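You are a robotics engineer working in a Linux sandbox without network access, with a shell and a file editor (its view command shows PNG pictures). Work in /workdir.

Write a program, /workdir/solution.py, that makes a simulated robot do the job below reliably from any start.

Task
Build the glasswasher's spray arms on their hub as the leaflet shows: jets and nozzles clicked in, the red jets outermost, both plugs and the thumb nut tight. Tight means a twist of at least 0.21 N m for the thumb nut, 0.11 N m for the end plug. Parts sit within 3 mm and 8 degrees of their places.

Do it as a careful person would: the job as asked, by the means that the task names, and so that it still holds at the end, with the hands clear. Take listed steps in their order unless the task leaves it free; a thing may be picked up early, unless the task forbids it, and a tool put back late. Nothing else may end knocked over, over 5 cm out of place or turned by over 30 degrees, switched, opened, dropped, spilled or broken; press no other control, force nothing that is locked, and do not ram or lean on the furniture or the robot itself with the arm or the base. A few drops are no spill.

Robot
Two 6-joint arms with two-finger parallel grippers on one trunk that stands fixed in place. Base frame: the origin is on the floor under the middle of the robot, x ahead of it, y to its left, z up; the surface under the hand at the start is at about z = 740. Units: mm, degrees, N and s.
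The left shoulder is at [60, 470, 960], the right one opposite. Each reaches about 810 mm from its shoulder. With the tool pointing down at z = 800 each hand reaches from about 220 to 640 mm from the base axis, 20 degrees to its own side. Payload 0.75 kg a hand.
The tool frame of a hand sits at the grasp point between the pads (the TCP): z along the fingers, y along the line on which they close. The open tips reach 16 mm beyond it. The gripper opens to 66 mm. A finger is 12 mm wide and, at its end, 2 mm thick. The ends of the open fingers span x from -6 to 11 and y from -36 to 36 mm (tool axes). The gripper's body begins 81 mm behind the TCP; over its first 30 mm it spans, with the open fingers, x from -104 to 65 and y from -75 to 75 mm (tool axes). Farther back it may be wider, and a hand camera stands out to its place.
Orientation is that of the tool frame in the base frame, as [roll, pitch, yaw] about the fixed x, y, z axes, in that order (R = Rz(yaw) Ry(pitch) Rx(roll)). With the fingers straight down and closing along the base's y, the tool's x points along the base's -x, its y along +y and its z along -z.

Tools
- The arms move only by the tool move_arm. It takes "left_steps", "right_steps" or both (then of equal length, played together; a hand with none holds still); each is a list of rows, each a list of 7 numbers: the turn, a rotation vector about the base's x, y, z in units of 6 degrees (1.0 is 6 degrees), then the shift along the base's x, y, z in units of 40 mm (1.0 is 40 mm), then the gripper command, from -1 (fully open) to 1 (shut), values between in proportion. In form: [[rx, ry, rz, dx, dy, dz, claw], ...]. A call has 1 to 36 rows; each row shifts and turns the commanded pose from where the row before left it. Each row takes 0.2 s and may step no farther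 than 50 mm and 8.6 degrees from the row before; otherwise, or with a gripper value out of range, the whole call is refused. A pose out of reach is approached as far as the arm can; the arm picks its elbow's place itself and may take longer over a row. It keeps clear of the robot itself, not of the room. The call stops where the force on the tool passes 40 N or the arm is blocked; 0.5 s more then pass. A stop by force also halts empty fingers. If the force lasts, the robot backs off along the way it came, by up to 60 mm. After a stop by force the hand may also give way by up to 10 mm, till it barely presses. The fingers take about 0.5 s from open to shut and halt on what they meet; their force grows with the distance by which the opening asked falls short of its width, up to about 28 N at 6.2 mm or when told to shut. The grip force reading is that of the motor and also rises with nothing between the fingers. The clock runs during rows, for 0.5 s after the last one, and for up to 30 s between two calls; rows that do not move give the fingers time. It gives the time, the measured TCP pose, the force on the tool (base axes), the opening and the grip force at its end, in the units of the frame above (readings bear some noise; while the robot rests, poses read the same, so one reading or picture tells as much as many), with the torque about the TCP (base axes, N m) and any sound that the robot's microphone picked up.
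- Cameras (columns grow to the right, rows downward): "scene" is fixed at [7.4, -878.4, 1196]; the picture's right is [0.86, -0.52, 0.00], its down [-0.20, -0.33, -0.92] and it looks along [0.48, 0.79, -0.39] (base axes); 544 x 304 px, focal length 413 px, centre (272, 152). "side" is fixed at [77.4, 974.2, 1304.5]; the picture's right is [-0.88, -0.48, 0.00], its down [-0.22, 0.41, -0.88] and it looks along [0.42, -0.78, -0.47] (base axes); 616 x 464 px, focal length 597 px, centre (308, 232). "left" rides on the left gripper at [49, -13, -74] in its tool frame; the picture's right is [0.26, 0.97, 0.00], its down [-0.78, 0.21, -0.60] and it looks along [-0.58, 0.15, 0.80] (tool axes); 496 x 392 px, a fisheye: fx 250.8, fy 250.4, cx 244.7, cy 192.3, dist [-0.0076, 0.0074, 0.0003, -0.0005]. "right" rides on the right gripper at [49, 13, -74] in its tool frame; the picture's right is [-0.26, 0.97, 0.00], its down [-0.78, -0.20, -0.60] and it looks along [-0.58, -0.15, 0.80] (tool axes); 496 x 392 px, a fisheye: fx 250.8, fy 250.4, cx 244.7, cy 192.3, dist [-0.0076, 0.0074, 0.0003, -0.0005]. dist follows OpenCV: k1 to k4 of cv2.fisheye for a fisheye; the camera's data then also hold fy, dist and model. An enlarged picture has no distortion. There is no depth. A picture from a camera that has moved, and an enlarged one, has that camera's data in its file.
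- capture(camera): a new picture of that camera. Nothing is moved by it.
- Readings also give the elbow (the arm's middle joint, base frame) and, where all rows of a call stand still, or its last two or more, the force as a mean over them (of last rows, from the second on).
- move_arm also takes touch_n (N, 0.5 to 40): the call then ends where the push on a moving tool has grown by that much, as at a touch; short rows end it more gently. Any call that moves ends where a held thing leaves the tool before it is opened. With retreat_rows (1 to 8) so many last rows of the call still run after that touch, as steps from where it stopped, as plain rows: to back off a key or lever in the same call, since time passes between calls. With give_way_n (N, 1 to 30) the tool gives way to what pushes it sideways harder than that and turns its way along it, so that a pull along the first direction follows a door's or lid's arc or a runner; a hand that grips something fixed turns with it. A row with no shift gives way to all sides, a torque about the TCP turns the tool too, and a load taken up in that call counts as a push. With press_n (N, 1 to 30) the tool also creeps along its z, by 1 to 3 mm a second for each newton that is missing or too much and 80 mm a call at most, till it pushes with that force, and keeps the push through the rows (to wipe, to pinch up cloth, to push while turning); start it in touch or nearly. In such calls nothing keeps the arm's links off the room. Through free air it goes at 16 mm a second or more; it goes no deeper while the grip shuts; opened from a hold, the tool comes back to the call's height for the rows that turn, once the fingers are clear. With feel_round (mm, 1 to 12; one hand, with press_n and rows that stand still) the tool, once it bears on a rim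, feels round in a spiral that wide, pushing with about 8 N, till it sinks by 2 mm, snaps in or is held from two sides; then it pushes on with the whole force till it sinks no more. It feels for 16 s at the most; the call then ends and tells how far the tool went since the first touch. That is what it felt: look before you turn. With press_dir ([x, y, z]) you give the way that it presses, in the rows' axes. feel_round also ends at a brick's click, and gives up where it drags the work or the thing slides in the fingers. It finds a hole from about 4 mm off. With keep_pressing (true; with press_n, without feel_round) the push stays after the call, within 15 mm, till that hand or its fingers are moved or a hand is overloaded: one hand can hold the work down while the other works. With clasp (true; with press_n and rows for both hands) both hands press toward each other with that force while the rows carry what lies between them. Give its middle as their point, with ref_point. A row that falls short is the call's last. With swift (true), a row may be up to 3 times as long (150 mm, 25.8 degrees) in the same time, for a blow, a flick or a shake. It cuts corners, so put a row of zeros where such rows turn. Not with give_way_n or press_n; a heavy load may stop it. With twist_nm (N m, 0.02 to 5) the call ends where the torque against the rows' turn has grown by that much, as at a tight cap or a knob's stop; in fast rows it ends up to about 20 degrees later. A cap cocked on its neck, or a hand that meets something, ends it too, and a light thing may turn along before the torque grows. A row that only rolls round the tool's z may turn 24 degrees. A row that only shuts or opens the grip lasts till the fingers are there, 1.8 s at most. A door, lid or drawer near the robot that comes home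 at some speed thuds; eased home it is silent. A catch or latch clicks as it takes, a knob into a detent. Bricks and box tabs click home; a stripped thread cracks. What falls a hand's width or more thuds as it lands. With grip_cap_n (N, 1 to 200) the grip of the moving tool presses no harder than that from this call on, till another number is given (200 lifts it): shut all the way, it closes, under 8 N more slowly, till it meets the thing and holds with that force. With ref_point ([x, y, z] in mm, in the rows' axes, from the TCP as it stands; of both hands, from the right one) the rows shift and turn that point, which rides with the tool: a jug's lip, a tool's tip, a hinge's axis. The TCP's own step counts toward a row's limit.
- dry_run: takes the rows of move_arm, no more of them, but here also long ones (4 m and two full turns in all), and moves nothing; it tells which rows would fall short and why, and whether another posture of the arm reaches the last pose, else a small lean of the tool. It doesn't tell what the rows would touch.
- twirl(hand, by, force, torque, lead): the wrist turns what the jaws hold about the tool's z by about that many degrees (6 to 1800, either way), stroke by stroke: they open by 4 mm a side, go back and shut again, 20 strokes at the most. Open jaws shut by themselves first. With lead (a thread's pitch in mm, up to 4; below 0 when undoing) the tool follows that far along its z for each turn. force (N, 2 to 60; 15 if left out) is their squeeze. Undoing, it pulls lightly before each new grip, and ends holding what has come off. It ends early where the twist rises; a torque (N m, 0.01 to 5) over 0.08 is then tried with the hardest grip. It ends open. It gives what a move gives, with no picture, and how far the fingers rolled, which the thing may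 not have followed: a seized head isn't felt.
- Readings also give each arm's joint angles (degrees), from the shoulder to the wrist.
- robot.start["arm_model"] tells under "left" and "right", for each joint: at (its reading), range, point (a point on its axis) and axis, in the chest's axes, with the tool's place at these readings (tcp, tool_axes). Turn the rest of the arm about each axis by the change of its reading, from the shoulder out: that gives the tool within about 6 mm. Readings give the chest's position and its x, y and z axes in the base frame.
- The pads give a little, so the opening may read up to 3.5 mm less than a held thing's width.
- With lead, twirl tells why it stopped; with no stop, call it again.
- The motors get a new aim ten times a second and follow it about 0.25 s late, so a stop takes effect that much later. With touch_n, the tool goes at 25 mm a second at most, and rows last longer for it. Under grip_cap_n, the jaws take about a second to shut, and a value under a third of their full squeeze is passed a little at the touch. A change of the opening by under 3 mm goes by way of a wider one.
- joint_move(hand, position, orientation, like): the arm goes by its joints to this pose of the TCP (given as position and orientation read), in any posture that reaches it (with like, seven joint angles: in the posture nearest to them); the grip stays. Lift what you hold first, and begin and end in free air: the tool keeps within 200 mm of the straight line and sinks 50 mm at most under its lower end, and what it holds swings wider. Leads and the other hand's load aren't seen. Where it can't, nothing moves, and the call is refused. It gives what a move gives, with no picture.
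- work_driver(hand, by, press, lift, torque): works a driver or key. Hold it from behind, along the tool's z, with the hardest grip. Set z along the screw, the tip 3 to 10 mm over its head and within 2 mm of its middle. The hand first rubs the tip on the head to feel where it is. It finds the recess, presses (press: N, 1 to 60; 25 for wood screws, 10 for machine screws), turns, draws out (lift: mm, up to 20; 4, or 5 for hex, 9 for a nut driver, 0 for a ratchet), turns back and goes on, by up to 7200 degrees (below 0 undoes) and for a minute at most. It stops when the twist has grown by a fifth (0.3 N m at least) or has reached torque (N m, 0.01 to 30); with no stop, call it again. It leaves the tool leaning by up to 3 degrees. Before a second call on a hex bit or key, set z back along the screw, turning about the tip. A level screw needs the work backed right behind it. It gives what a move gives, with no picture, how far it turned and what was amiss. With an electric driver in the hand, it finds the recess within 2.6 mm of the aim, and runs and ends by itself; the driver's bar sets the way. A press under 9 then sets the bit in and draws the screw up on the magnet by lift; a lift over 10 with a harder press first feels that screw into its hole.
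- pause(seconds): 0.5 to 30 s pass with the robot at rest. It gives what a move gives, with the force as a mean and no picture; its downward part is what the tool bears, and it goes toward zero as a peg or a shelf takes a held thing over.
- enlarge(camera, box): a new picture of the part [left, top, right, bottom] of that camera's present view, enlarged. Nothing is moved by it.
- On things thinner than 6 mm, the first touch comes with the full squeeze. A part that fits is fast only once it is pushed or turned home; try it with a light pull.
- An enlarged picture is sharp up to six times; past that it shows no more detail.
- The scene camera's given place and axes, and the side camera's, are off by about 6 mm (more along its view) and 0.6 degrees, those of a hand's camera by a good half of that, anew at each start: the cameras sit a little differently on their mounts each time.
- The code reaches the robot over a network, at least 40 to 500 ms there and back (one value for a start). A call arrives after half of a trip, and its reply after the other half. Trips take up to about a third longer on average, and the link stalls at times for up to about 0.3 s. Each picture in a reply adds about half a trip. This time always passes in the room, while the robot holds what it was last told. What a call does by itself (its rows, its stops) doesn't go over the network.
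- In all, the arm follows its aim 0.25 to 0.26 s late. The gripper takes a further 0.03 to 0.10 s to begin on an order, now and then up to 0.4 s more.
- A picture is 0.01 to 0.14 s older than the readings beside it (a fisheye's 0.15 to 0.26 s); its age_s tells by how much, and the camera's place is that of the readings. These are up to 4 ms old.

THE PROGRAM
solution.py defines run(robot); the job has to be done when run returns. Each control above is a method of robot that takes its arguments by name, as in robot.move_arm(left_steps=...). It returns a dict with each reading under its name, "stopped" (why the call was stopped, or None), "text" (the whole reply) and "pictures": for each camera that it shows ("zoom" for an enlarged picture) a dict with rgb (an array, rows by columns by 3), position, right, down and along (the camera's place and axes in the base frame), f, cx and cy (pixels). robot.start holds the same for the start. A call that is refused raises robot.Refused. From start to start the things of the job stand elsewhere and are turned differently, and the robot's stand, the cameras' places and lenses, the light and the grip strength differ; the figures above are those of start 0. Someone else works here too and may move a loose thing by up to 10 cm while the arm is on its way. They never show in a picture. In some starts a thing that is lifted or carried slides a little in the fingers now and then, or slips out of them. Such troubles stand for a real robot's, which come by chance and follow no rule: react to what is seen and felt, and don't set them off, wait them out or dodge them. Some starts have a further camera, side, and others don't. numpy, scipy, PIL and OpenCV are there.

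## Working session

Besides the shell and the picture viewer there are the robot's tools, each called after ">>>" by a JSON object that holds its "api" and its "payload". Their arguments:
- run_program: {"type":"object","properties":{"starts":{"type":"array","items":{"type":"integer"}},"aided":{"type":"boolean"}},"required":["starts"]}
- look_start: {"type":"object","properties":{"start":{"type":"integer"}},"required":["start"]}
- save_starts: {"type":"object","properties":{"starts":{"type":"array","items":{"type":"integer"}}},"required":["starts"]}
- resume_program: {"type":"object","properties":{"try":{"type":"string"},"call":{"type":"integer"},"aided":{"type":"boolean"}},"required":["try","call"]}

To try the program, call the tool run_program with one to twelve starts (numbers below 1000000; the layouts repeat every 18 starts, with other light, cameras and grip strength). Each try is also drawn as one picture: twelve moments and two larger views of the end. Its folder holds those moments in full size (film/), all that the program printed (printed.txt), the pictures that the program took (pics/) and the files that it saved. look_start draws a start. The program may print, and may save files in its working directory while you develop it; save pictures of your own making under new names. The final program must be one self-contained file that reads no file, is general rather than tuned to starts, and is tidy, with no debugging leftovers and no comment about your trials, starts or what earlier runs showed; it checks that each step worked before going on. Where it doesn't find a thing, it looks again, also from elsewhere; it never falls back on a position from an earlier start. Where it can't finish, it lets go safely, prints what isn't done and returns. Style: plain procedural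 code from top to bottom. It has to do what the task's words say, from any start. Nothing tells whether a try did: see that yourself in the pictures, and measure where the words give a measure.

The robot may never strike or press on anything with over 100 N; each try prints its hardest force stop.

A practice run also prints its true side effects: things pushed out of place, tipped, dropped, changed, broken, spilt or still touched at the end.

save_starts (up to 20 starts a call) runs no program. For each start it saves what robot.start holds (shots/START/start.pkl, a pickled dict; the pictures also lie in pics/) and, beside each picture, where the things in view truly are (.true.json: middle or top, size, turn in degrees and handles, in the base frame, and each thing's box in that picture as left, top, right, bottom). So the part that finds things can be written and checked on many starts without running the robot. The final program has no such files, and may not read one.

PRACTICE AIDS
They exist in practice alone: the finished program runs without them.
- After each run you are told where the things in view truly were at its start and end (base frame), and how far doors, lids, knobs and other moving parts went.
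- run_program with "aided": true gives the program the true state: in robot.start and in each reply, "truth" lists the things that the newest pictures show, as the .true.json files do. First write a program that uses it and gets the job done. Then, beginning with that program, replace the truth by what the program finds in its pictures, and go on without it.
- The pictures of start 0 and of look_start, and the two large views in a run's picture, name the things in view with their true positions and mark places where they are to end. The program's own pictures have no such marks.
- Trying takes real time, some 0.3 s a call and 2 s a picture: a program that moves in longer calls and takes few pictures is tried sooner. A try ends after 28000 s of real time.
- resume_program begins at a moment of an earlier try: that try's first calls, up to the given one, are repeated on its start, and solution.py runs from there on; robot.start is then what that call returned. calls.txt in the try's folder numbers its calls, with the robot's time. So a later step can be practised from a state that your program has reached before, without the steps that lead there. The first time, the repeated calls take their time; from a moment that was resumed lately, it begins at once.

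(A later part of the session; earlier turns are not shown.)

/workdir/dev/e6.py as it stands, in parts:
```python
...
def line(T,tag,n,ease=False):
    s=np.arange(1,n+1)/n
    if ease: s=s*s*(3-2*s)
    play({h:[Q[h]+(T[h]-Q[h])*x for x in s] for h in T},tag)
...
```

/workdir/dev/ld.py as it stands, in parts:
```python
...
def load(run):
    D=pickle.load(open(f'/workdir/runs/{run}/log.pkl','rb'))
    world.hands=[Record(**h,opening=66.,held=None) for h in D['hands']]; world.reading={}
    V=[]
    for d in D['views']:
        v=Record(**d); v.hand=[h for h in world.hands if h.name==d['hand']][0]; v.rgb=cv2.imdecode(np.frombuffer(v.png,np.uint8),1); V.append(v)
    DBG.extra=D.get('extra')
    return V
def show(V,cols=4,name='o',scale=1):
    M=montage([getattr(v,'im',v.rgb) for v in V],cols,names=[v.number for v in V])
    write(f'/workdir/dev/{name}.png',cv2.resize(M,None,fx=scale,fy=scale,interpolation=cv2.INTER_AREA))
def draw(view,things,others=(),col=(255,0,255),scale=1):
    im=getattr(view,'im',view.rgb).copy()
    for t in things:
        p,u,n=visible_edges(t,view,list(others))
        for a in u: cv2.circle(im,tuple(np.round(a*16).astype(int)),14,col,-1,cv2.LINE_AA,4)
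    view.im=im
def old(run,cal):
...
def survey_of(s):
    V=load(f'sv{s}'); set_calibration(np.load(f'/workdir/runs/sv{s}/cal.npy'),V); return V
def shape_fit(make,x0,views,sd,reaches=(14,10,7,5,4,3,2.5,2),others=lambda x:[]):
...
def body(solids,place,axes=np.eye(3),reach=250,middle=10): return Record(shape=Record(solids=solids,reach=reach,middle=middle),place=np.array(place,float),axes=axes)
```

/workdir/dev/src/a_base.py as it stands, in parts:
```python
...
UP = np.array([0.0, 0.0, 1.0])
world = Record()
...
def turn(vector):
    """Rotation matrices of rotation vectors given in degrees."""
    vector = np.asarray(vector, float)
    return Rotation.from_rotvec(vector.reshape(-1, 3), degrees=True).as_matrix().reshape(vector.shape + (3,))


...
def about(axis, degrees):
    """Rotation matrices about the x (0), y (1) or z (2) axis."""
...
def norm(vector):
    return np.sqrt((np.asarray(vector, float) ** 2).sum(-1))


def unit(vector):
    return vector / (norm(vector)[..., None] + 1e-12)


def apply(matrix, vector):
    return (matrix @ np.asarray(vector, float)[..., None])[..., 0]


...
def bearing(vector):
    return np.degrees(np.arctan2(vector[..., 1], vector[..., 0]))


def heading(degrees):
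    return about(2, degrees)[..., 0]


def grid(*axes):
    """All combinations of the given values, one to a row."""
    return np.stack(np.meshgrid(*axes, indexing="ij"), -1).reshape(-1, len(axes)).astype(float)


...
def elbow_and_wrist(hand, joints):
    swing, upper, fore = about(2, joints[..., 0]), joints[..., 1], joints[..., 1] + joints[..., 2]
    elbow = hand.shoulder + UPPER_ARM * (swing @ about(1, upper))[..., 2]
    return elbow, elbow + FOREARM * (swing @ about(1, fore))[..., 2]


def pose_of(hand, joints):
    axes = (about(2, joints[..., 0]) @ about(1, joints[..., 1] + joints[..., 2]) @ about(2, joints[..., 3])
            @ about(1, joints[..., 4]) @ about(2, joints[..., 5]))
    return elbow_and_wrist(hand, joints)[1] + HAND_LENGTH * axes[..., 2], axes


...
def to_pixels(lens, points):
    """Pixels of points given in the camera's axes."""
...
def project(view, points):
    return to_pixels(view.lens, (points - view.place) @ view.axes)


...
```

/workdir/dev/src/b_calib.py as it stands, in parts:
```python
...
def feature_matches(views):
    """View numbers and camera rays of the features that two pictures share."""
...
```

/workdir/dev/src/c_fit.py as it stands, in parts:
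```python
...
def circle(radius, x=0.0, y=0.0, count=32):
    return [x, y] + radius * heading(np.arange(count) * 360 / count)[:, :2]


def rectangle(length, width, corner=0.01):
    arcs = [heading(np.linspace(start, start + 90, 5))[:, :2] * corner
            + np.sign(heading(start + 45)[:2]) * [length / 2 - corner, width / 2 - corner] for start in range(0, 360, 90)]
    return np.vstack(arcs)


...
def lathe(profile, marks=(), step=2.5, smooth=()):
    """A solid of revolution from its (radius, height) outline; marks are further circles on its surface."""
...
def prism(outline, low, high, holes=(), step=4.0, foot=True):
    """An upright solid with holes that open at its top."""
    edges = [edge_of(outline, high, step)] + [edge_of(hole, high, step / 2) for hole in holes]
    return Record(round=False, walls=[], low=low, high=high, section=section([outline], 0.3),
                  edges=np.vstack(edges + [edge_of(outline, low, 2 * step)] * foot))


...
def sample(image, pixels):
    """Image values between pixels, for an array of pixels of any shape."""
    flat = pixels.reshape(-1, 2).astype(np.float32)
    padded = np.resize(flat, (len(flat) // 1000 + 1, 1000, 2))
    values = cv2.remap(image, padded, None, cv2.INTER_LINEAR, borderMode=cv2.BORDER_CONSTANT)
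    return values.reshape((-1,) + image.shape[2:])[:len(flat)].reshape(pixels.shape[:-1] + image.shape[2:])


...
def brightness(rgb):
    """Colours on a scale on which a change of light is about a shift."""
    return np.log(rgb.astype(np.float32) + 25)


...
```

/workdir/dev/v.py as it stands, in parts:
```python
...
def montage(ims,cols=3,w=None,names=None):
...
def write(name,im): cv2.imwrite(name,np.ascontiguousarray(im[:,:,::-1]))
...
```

View /workdir/dev/o.png

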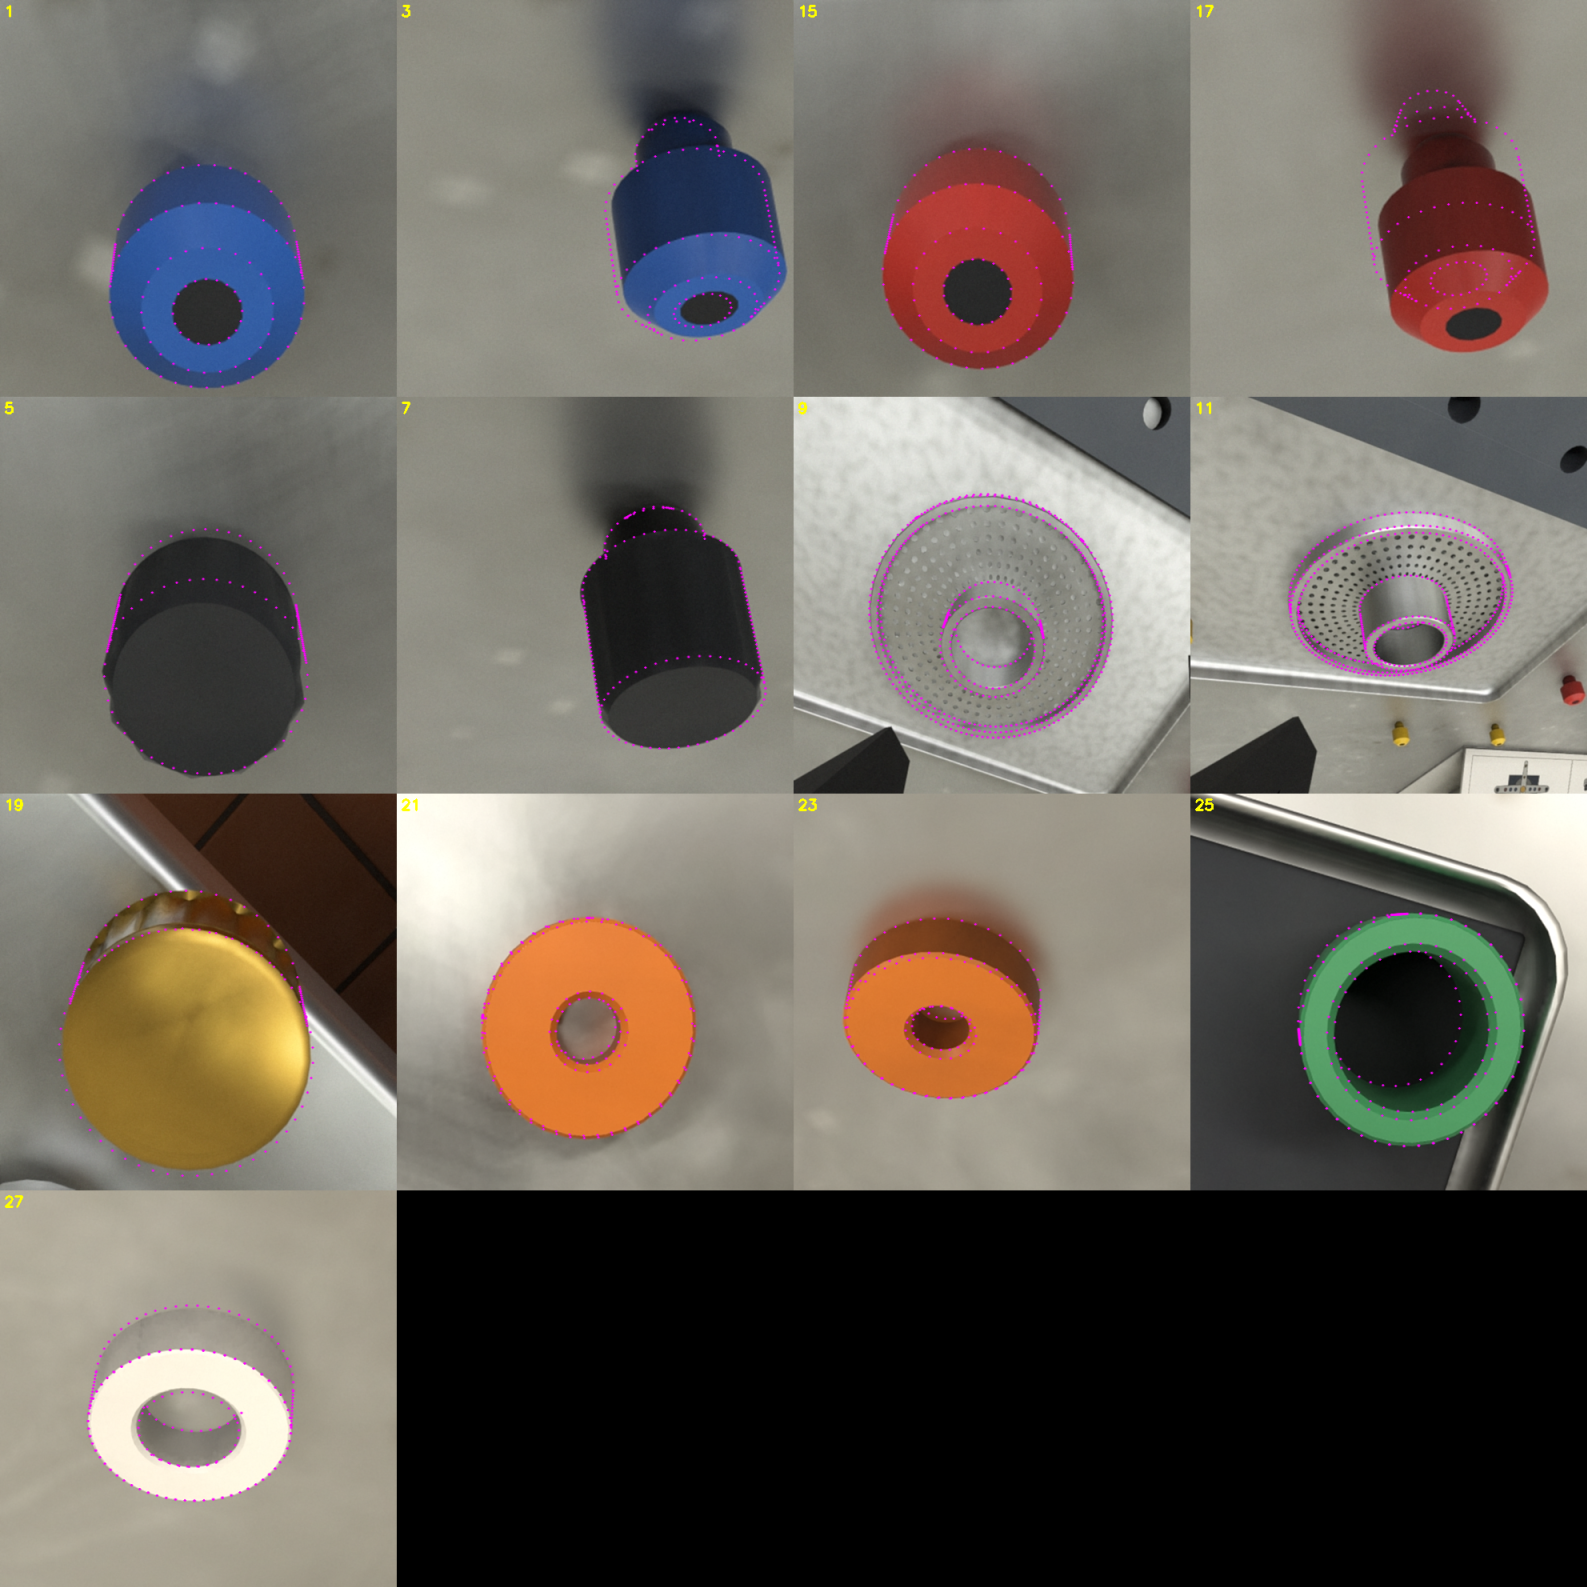

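```bash
cd /workdir; cat > dev/t_cal2.py <<'E'
exec(open('dev/ld.py').read())
np.set_printoptions(precision=2)
A=survey_of(0); H=world.hands
O=old('007_start0','sv0'); B=old('009_start0','sv0'); H=world.hands
for v in A+O: v.hand=[h for h in H if h.name==v.hand.name][0]
MK={h.name:cv2.erode((np.percentile([v.rgb[...,1] for v in A if v.hand is h],85,axis=0)>75).astype(np.uint8),np.ones((9,9))) for h in H}
def clear_of_fingers(view,m):
    if view.lens.dist is not None: return MK[view.hand.name]
    M=np.zeros(view.rgb.shape[:2],np.uint8); M[3:-3,3:-3]=255; return M
jet=[lathe([(0,0),(3.5,0),(5,3),(5,8.5),(9,8.5),(9,19.6),(6,22.8),(0,22.8)],[(3.15,22.9)],1.5)]
S={'wash jet':jet,'drive jet':jet,'thrust washer':[lathe([(4.5,0),(15,0),(15,7.5),(14.5,8),(5.5,8),(4.5,7)],[],2)],'bearing ring':[lathe([(10.5,0),(20,0),(20,12),(11.5,12),(10.5,11)],[],2)],
 'spacer sleeve':[lathe([(10.35,0),(15,0),(15,26),(11.35,26),(10.35,25.2)],[],2)],'scrap screen':[lathe([(19.2,0),(58.5,0),(58.5,7.5),(55,7.5),(55,1.5),(23.6,1.5),(23.6,26),(19.2,26)],[],3)]}
obs=[]
for i in (1,3,15,17,9,11,21,23,25,27):
    v=O[i]; t=min([t for t in v.truth if t['name'] in S],key=lambda t:norm(project(v,np.array(t['centre']))-248)); X=np.r_[t['centre'][:2],t['foot_top_z'][0]]
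    f=fit(body(S[t['name']],X),[v],[3,3,3,0,0,0]); f=fit(f,[v],[1,1,1,1,1,1]); obs.append((v,(f.place-v.place)@v.axes,X)); print(i,v.hand.name,np.round(v.joints),f.place-X,f.axes[:2,2]*57,round(f.support,2))
V=A+O[::2]+B; pairs,first,second=feature_matches(V)
pickle.dump((V,pairs,first,second,obs),open('/tmp/c2.pkl','wb'))
E
python3 dev/t_cal2.py
cat > dev/t_cal3.py <<'E'
exec(open('dev/ld.py').read())
np.set_printoptions(precision=2)
V,pairs,first,second,obs=pickle.load(open('/tmp/c2.pkl','rb'))
H=sorted({id(v.hand):v.hand for v in V}.values(),key=lambda h:h.name); ALL=V+[o[0] for o in obs]
side=np.array([v.hand.name=='right' for v in ALL]).astype(int); Q=np.array([v.joints for v in ALL])
def poses(x):
    P=np.zeros((len(ALL),3));Ax=np.zeros((len(ALL),3,3))
    for k,h in enumerate(H):
        o=x[k*12:k*12+12]; q=Q[side==k]; a=np.radians(q); b=a[:,1]+a[:,2]; d=np.zeros(q.shape)+o[:6]; y=x[24:30]; z=x[30+k*12:42+k*12]
        p,R=pose_of(h,q); e,w=elbow_and_wrist(h,q); out=heading(q[:,0]); com=w+110*R[...,2]
        ax5=(about(2,q[:,0])@about(1,q[:,1]+q[:,2])@about(2,q[:,3]))
        d[:,1]+=y[0]*np.sin(a[:,1])+y[1]*np.sin(b); d[:,2]+=y[2]*np.sin(b)
        tq=np.cross(R[...,2],-UP); d[:,4]+=y[3]*(tq*ax5[...,1]).sum(1); d[:,3]+=y[4]*(tq*ax5[...,2]).sum(1); d[:,1:3]+=y[5]*(tq*np.cross(UP,out)).sum(1)[:,None]
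        d+=z[:6]*np.sin(a)+z[6:]*np.cos(a)
        p,R=pose_of(h,q+d); G=turn(x[54+k*6:57+k*6]); p=h.shoulder+(p-h.shoulder)@G.T+x[57+k*6:60+k*6]; R=G@R
        P[side==k]=p+R@(h.given_mount[0]+o[6:9]); Ax[side==k]=R@turn(o[9:])@h.given_mount[1]
    return P,Ax
def solve(sp,sel):
    pr,f,s=pairs[sel],first[sel],second[sel]
    def mis(x):
        P,Ax=poses(x); a,b=apply(Ax[pr[:,0]],f),apply(Ax[pr[:,1]],s); base=P[pr[:,1]]-P[pr[:,0]]; c=np.cross(a,b)
        return np.degrees((base*c).sum(1)/np.hypot(norm(np.cross(base,a)),norm(np.cross(base,b))))
    x=np.r_[np.load('runs/sv0/cal.npy'),np.zeros(42)]; fr=np.flatnonzero(sp>0)
    for sc in (.3,.2,.15,.1,.1,.1,.1,.1):
        r=mis(x); J=np.stack([(mis(x+.01*np.eye(66)[i])-r)/.01 for i in fr],1); w=1/(1+(r/sc)**2)**2/(2*sc)**2
        x[fr]-=np.linalg.solve(J.T@(w[:,None]*J)+np.diag(sp[fr]**-2.),J.T@(w*r)+x[fr]/sp[fr]**2)
    r=mis(x); P,Ax=poses(x); E=np.array([P[len(V)+i]+Ax[len(V)+i]@o[1]-o[2] for i,o in enumerate(obs)])
    print('score',round(np.exp(-(r/.07)**2).sum()),'err rms',np.sqrt((E**2).mean(0)),'sd',E.std(0)); return x
base=np.tile([.7]*3+[2.5]*6+[.3]*3,2); ok=norm(np.array([v.place for v in V])[pairs[:,0]]-np.array([v.place for v in V])[pairs[:,1]])>25
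for name,sel in (('survey',ok&(pairs[:,0]<22)),('all',ok)):
  for m,(a,b,c) in dict(plain=(0,0,0),flex=(1,0,0),four=(0,1,0),base=(0,0,1),all=(1,1,1)).items():
    print(name,m,end=' '); x=solve(np.r_[base,[a*1.]*6,[b*1.]*24,np.tile([.5,.5,0,2,2,2],2)*c],sel)
    if name=='all': print('   ',x[:24] if m in('plain','flex') else '',x[24:][x[24:]!=0])
E
python3 dev/t_cal3.py
```

```text
1 right [57. 45. 76.  1. 59. 17.] [-1.24  2.58 -1.2 ] [-0.08 -0.04] 0.88
3 right [ 67.  27. 117. -74.  15.  96.] [-2.17  2.92 -1.38] [ 0.23 -0.04] 0.75
15 right [ 1. 37. 91.  1. 52. -0.] [-0.47  1.72 -1.15] [0.02 0.22] 0.82
17 right [   2.   18.  132. -178.    5.  180.] [4.48 2.04 2.7 ] [-0.71 -0.09] 0.75
9 right [ 22.  45.  61.   1.  74. -18.] [-0.55  2.36 -2.05] [-0.16  0.05] 0.65
11 right [ 11.  19. 117.  52.  22. -74.] [-0.44  1.82 -2.26] [1.36 0.14] 0.57
21 left [-48.  50.  70.  -3.  75.  -7.] [-0.51  0.6  -2.48] [-0.24  0.02] 0.9
23 left [-54.  23. 119.  20.  15. -32.] [-0.72  0.35 -2.14] [-0.03  0.16] 0.85
25 left [  0.  27. 107.  -1.  61.   0.] [-2.66  1.37 -0.93] [-0.06 -0.6 ] 0.89
27 left [ 8. 45. 72. -8. 39. 14.] [-1.75  3.1  -2.62] [0.74 0.19] 0.69
survey plain score 2745 err rms [1.86 2.08 2.04] sd [1.69 0.85 1.33]
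survey flex score 2770 err rms [2.07 1.99 1.6 ] sd [1.78 0.69 1.45]
survey four score 2786 err rms [1.69 1.8  1.3 ] sd [1.36 1.06 1.27]
survey base score 2783 err rms [2.31 1.51 2.71] sd [2.11 0.61 1.85]
survey all score 2829 err rms [2.36 1.26 2.79] sd [2.11 1.25 2.78]
all plain score 39173 err rms [2.28 1.86 2.12] sd [2.27 1.09 1.9 ]
    [ 0.72  0.09 -0.02 -1.78  0.59  2.79  3.04 -0.51 -5.21 -0.25  0.01  0.04 -0.65  0.31 -0.31  2.13  0.76 -2.43  0.3   0.03  5.17 -0.02 -0.04 -0.03] []
all flex score 39849 err rms [2.22 1.59 2.15] sd [2.08 0.88 1.87]
    [ 0.67 -0.19  0.17 -1.77  0.64  2.77  3.22 -0.38 -6.29 -0.25 -0.    0.03 -0.62  0.03 -0.09  2.12  0.77 -2.44  0.5  -0.1   3.85 -0.03 -0.06 -0.03] [ 0.05  0.12 -0.14 -0.07 -0.25 -0.01]
all four score 40146 err rms [2.5  2.38 1.85] sd [2.41 1.02 1.84]
     [ 0.14  0.28  0.15  0.14 -0.07  0.06  0.06 -0.05 -0.11  0.16 -0.1   0.02  0.01  0.24 -0.01  0.01  0.09 -0.02 -0.13  0.06 -0.19  0.03 -0.05 -0.01]
all base score 39670 err rms [2.43 1.38 2.46] sd [2.33 0.81 2.11]
     [-0.32  0.04  0.04  1.44  0.2   0.12 -0.04 -0.04 -1.44 -0.2 ]
all all score 40633 err rms [2.81 1.14 2.25] sd [2.57 0.5  2.25]
     [ 0.19 -0.15  0.5  -0.14 -0.37 -0.02  0.06  0.15 -0.08 -0.1  -0.14  0.07  0.06  0.26 -0.1  -0.24  0.08  0.03 -0.01  0.04 -0.14 -0.13  0.04 -0.02 -0.12  0.16 -0.16  0.    0.08  0.02 -0.29 -0.01  0.08
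  1.68  0.28 -0.    0.   -0.08 -1.68 -0.28]
```

```bash
cd /workdir
cat > dev/t_o.py <<'E'
exec(open('dev/ld.py').read())
V=old('007_start0','sv0')
def ortho(v,c,yaw,L,W,s=4):
    G=grid(np.arange(-W,W,1/s),np.arange(-L,L,1/s))[:,::-1]; X=c+np.c_[G,0*G[:,0]]@about(2,yaw).T
    im=sample(v.rgb,project(v,X)).reshape(int(2*W*s),-1,3).copy()
    for x in range(-180,181,10): cv2.line(im,(int((x+L)*s),0),(int((x+L)*s),14 if x%50==0 else 6),(255,255,0))
    for y in range(-20,21,10): cv2.line(im,(int(L*s)-4,int((y+W)*s)),(int(L*s)+4,int((y+W)*s)),(255,255,0))
    return im
write('dev/o.png',np.vstack([ortho(V[i],np.array([507.5,307.5,768.5]),-1,190,28) for i in (28,29,32,33)]+[ortho(V[i],np.array([509.5,382.5,762.5]),-1,190,24) for i in (36,37,40,41)]))
E
python3 dev/t_o.py
```

```text
(no output)
```

View /workdir/dev/o.png

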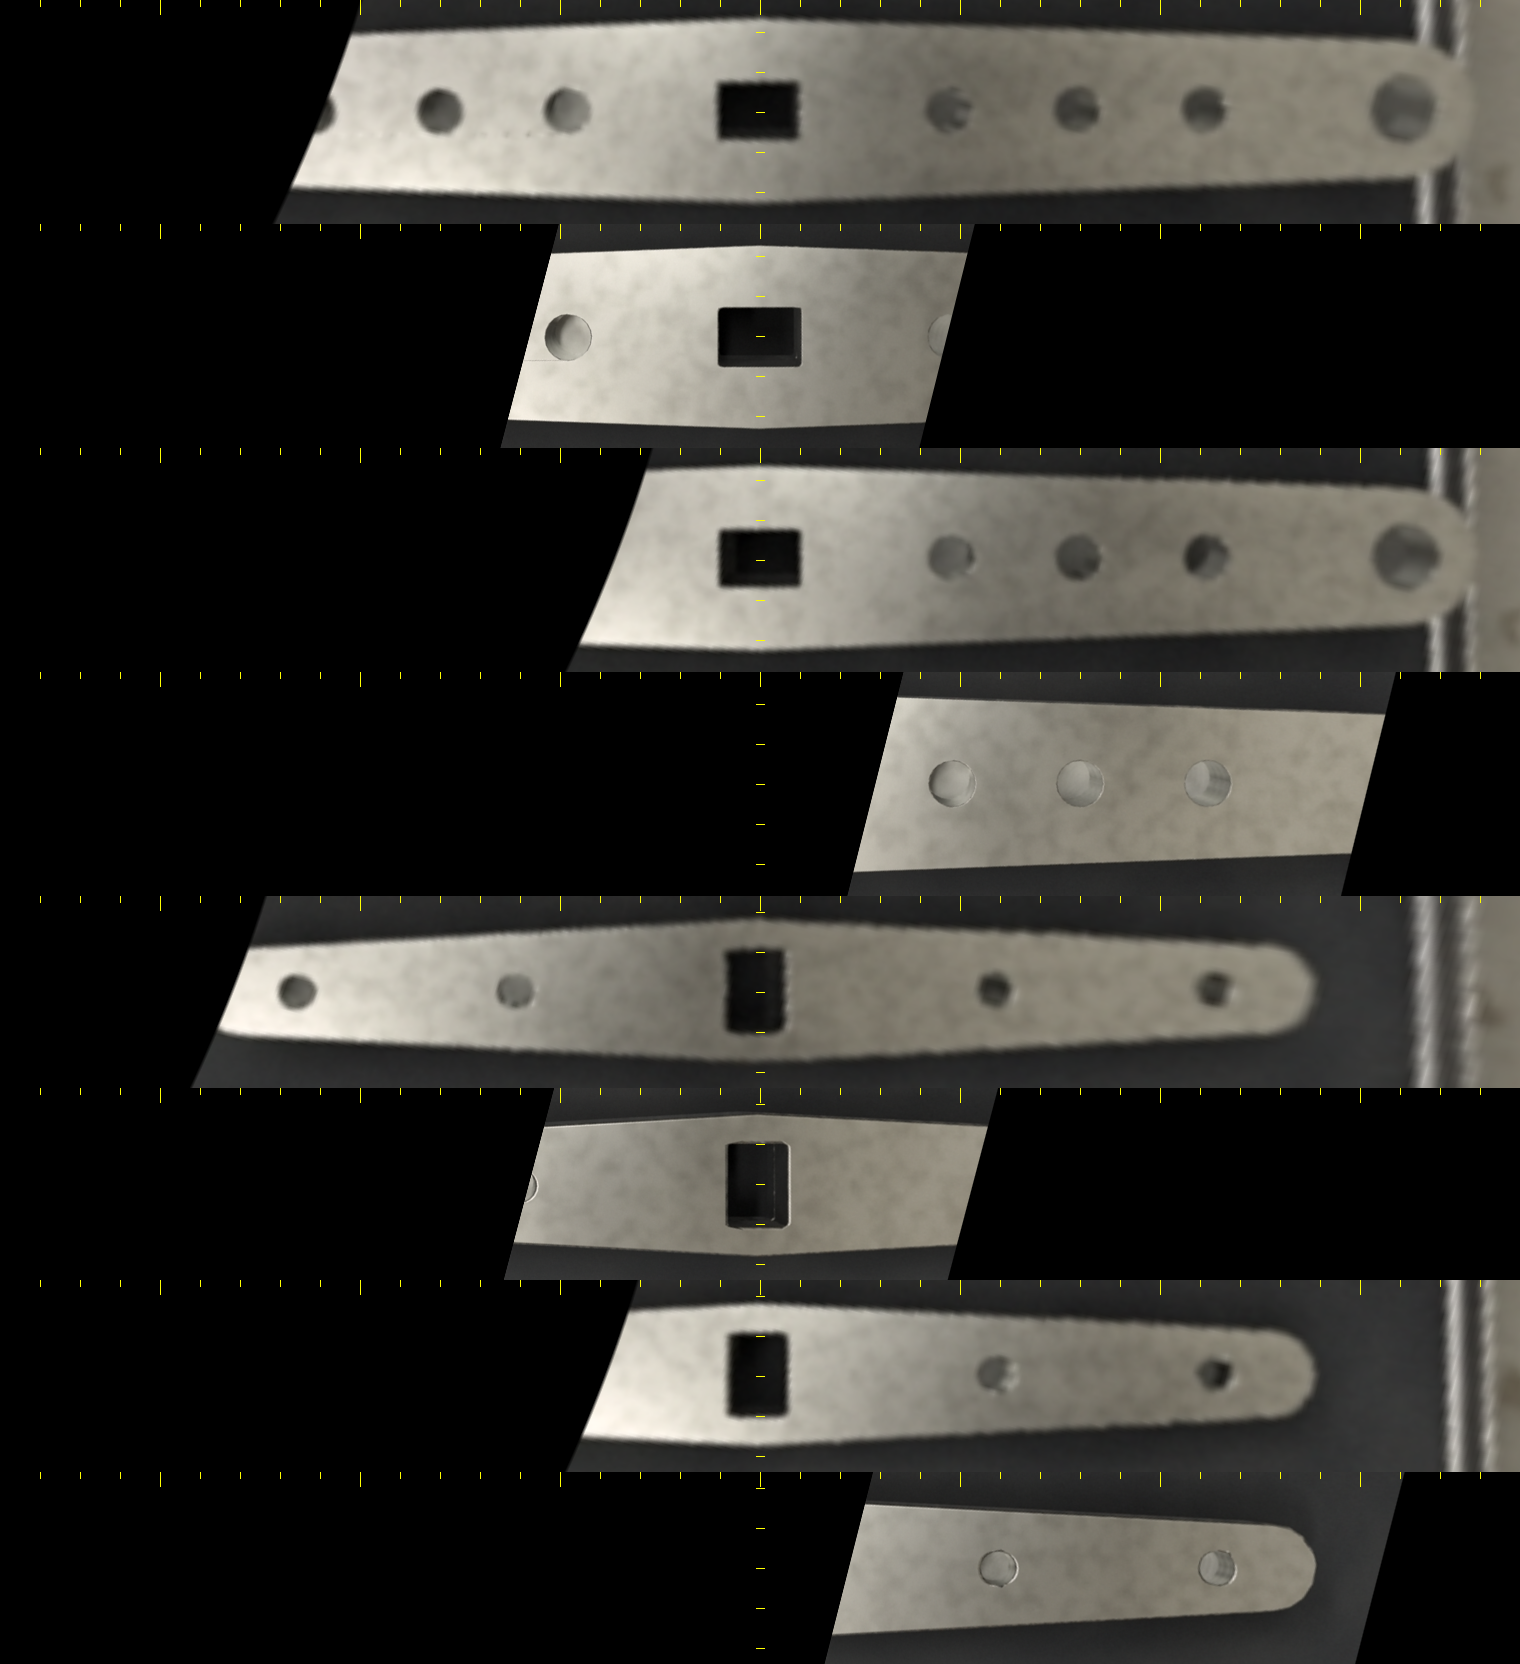

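```bash
cd /workdir; cat > dev/t_dim2.py <<'E'
exec(open('dev/ld.py').read())
np.set_printoptions(precision=2)
def clear_of_fingers(view,m):
    M=np.zeros(view.rgb.shape[:2],np.uint8); M[3:-3,3:-3]=255; return M
V=old('007_start0','sv0')
def flats(r,w):
    c=circle(r,count=64); c[:,1]=np.clip(c[:,1],-w,w); return c
def mk(x):
    ph,br,bh,bc,sr,sw,sh,ch,c2,tr,tc=x[4:]
    return [body([prism(rectangle(200,140,2),0,ph),lathe([(0,ph),(br,ph),(br,bh-bc),(br-c2,bh),(0,bh)],[],2),prism(flats(sr,sw),bh,sh-ch,step=1.5),prism(flats(sr-ch*.7,sw-ch*.7),sh-ch,sh,step=1.5,foot=False),
      lathe([(0,sh),(tr,sh),(tr,152-tc),(tr-tc,152),(0,152)],[],1.5)],x[:3],about(2,x[3]))]
x0=np.array([500,115.5,738.5,77,8,18,54,3,10,7,130,3,3,4,1.2])
vs=[V[i] for i in (45,47,49,51)]
for v in vs:
    f=fit(mk(x0)[0],[v],[2,2,2,0,0,1]); print(f.place,bearing(f.axes[:,0]),f.support)
x,sd=shape_fit(mk,x0,vs,[2,2,2,1]+[2]*11,reaches=(10,8,7,5,4,3,2.5,2)); print(x,sd)
for v in vs: draw(v,mk(x))
show(vs,4)
# composites
out=[]
for s in (0,7,9,16):
    S=survey_of(s); G=grid(np.arange(900,100,-1.),np.arange(800,-900,-1.),[748]); st=[]
    for h in world.hands:
        m=cv2.erode((np.percentile([v.rgb[...,1] for v in S if v.hand is h],85,axis=0)>75).astype(np.uint8),np.ones((9,9)))
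        for v in S:
            if v.hand is not h: continue
            u=project(v,G); w=sample(m,u)*(norm(G-v.place)/300)**-6; st.append((sample(v.rgb,u),w))
    im=(sum(a*w[:,None] for a,w in st)/(sum(w for a,w in st)[:,None]+1e-9)).astype(np.uint8).reshape(800,1700,3)
    for x_ in range(0,800,100): cv2.line(im,(0,x_),(15,x_),(255,255,0))
    for y in range(0,1700,100): cv2.line(im,(y,0),(y,15),(255,255,0))
    out.append(cv2.resize(im,None,fx=.5,fy=.5,interpolation=cv2.INTER_AREA))
write('dev/o1.png',montage(out,2))
E
python3 dev/t_dim2.py
```

```text
[500.93 115.22 738.78] 77.06404509955127 0.6824864785016962
[501.5  115.12 738.28] 77.49596162479858 0.6196517860412204
[501.53 115.02 740.28] 77.21560021569599 0.6683106556606622
[502.11 114.95 740.42] 77.08839962987896 0.6305354356173186
[501.49 115.12 738.44  77.14  10.25  18.13  53.95   5.74   9.99   7.28 129.87   2.97   2.51   4.     1.  ] [0.03 0.01 0.05 0.04 0.08 0.03 0.17 0.24 0.04 0.05 0.07 0.04 0.07 0.02 0.04]
```

View /workdir/dev/o.png

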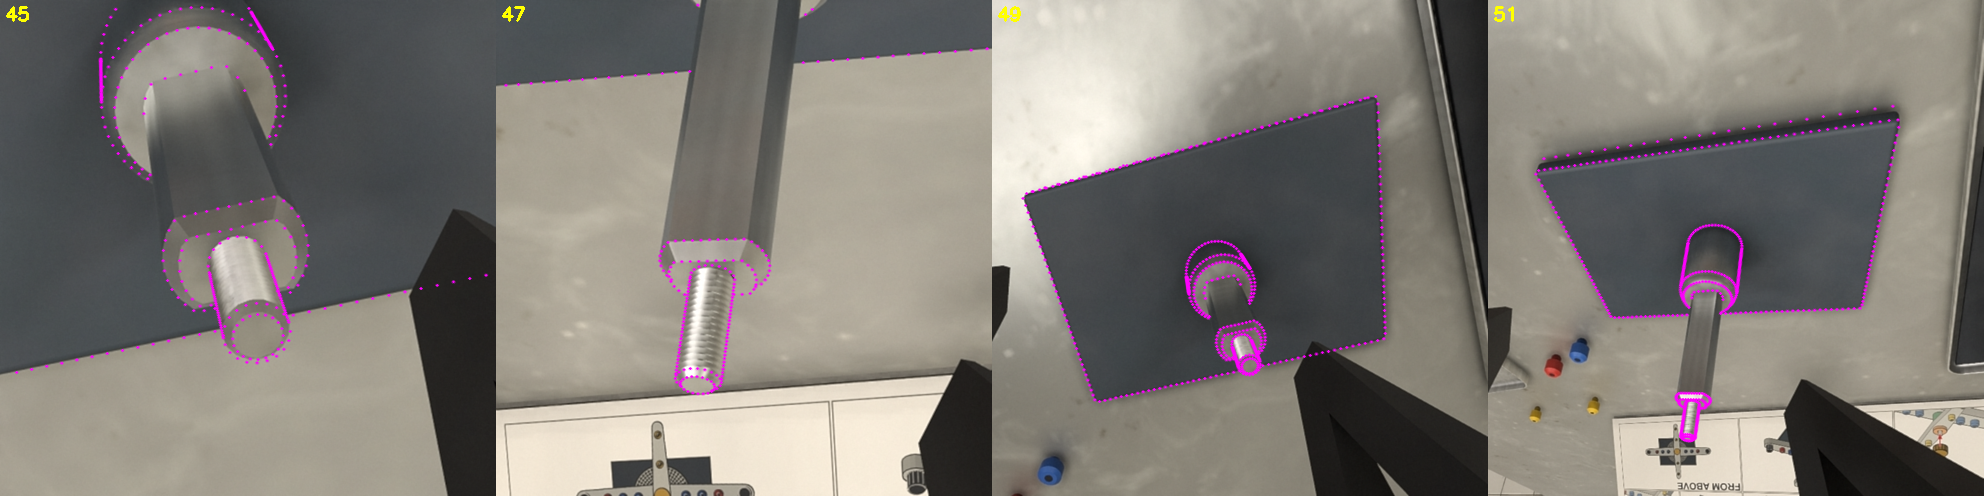

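View /workdir/dev/o1.png

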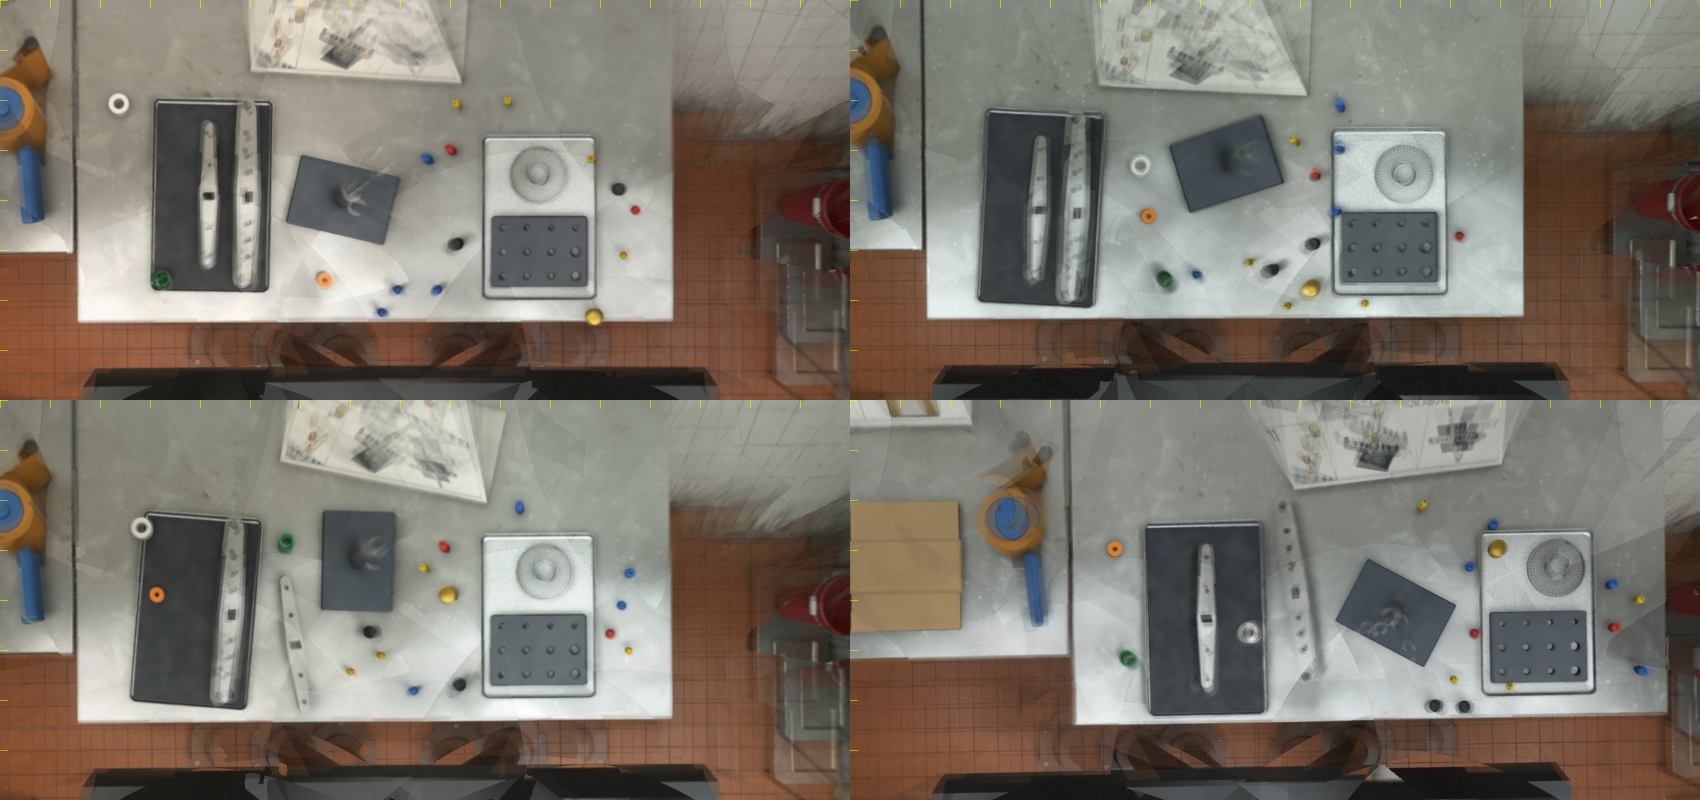

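```bash
cd /workdir
cat > dev/t_fin.py <<'E'
exec(open('dev/ld.py').read())
from scipy.optimize import least_squares
np.set_printoptions(precision=2)
V=old('010_start1','sv1'); D=[]
for i in (16,18,20,22):
    v=V[i]; D.append((v.lens,v.hand.mount,v.opening,brightness(v.rgb).mean(2),0)); print(v.opening)
k=1
for s in range(18):
    S=survey_of(s)
    for h in world.hands:
        im=np.percentile([brightness(v.rgb).mean(2) for v in S if v.hand is h],70,axis=0).astype(np.float32); D.append((h.lens,h.mount,66.,im,k)); k+=1
def verts(x,op,sg):
    zt,xa,xb,yi,yo,xc,xd,yi2,yo2=x[:9]
    P=np.array([[xb,yi,zt],[xb,yo,zt],[xa,yo,zt],[xa,yi,zt],[xd,yi2,-24],[xd,yo2,-24],[xc,yo2,-24],[xc,yi2,-24]]); P[:,1]=(P[:,1]+op/2)*sg; return P
E_=[(0,1),(1,2),(2,3),(3,0),(0,4),(1,5),(2,6),(3,7)]
def pts(x,d,sg,sel=None):
    lens,m,op,im,k=d; P=verts(x,op,sg); c=m[0]+x[9+3*k:12+3*k]
    if sel is None:
        Y=(P-c)@m[1]; hull=cv2.convexHull((Y[:,:2]/Y[:,2:]).astype(np.float32),returnPoints=False)[:,0]
        sel=[(a,b) for a,b in zip(hull,np.roll(hull,-1)) if (a,b) in E_ or (b,a) in E_]; sel=[(a,b,t) for a,b in sel for t in (np.linspace(.05,.85,14) if max(a,b)>3 else np.linspace(.25,.75,5) if norm(P[a]-P[b])>5 else [.5])]; sel=np.array(sel)
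    a,b,t=sel[:,0].astype(int),sel[:,1].astype(int),sel[:,2:]; X=P[a]+t*(P[b]-P[a]); u=to_pixels(lens,(X-c)@m[1]); n=unit(to_pixels(lens,(X+.1*unit(P[b]-P[a])-c)@m[1])-u)[:,::-1]*[1,-1]
    return u,n,sel
x0=np.r_[16,-2,8,-.5,1.5,-17,16,2.5,18.5,np.zeros(3*k)]; x=x0.copy(); sd=np.r_[[5]*9,[.6]*(3*k)]
for reach in (14,10,7,5,4,3,3):
    M=[]
    for d in D:
        for sg in (-1,1):
            u,n,sel=pts(x,d,sg); o=np.arange(-reach,reach+.1,.25); pr=sample(np.exp(d[3]).astype(np.float32),u[:,None]+o[:,None]*n[:,None]); g=cv2.GaussianBlur(np.diff(pr,axis=1),(9,1),2)
            j=g.argmax(1); M.append((d,sg,sel,u+n*(o[j]+.125)[:,None],n,np.clip(g.max(1)/3,0,1)*(2 if d[4]==0 else 1)))
    f=lambda x:np.r_[np.concatenate([w*((pts(x,d,sg,sel)[0]-t)*n).sum(1) for d,sg,sel,t,n,w in M]),(x-x0)/sd]
    from scipy.sparse import lil_matrix
    Sp=lil_matrix((len(f(x)),len(x))); r=0
    for d,sg,sel,*_ in M: Sp[r:r+len(sel),:9]=1; Sp[r:r+len(sel),9+3*d[4]:12+3*d[4]]=1; r+=len(sel)
    for i in range(len(x)): Sp[r+i,i]=1
    R=least_squares(f,x,loss='soft_l1',f_scale=.7,jac_sparsity=Sp,max_nfev=8); x=R.x
    print(x[:9],np.median(abs(R.fun)),x[9:].reshape(-1,3).std(0),x[9:].reshape(-1,3).mean(0))
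out=[]
for d in D[:6]:
    im=cv2.cvtColor(np.clip(np.exp(d[3])-25,0,255).astype(np.uint8),cv2.COLOR_GRAY2RGB); im=(255*(im/255.)**.6).astype(np.uint8)
    for sg in (-1,1):
        for a in pts(x,d,sg)[0]: cv2.circle(im,tuple(np.round(a*16).astype(int)),14,(255,0,255),-1,cv2.LINE_AA,4)
        P=verts(x,d[2],sg)
        for sec in ([(x_,y_,z_) for x_ in(-27,28) for y_ in (4,25) for z_ in(-45,-60)],):
            Q=np.array(sec,float); Q[:,1]=(Q[:,1]+d[2]/2)*sg
            for a in to_pixels(d[0],(Q-d[1][0])@d[1][1]): cv2.circle(im,tuple(np.round(a).astype(int).tolist()),3,(0,255,0),-1)
    out.append(im)
write('dev/o.png',montage(out,3))
E
python3 dev/t_fin.py
```

```text
66.1
50.0
32.9
18.0
[ 16.16  -1.94   8.03   0.02   1.56 -16.65  16.23   4.18  18.63] 0.546127005489345 [0.3  0.27 0.12] [-0.02 -0.27 -0.  ]
[ 16.23  -2.06   7.89   0.07   1.59 -16.57  16.14   4.11  18.67] 0.3007786077062471 [0.4  0.39 0.15] [-0.01 -0.39 -0.01]
[ 16.45  -2.12   7.83   0.14   1.69 -16.5   15.95   4.09  19.37] 0.1806726559750411 [0.5  0.48 0.48] [ 0.02 -0.48 -0.03]
[ 16.45  -2.11   7.83   0.14   1.67 -16.48  15.92   4.08  19.46] 0.14861480726179263 [0.5  0.48 0.47] [ 0.02 -0.49 -0.03]
[ 16.45  -2.12   7.84   0.14   1.67 -16.47  15.9    4.07  19.51] 0.13900016279872257 [0.51 0.48 0.47] [ 0.02 -0.48 -0.03]
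[ 16.44  -2.11   7.84   0.14   1.68 -16.47  15.9    4.07  19.51] 0.13852432419097352 [0.5  0.48 0.47] [ 0.02 -0.48 -0.03]
[ 16.43  -2.11   7.85   0.14   1.66 -16.46  15.9    4.06  19.52] 0.1374075046777739 [0.5  0.49 0.47] [ 0.02 -0.48 -0.03]
```

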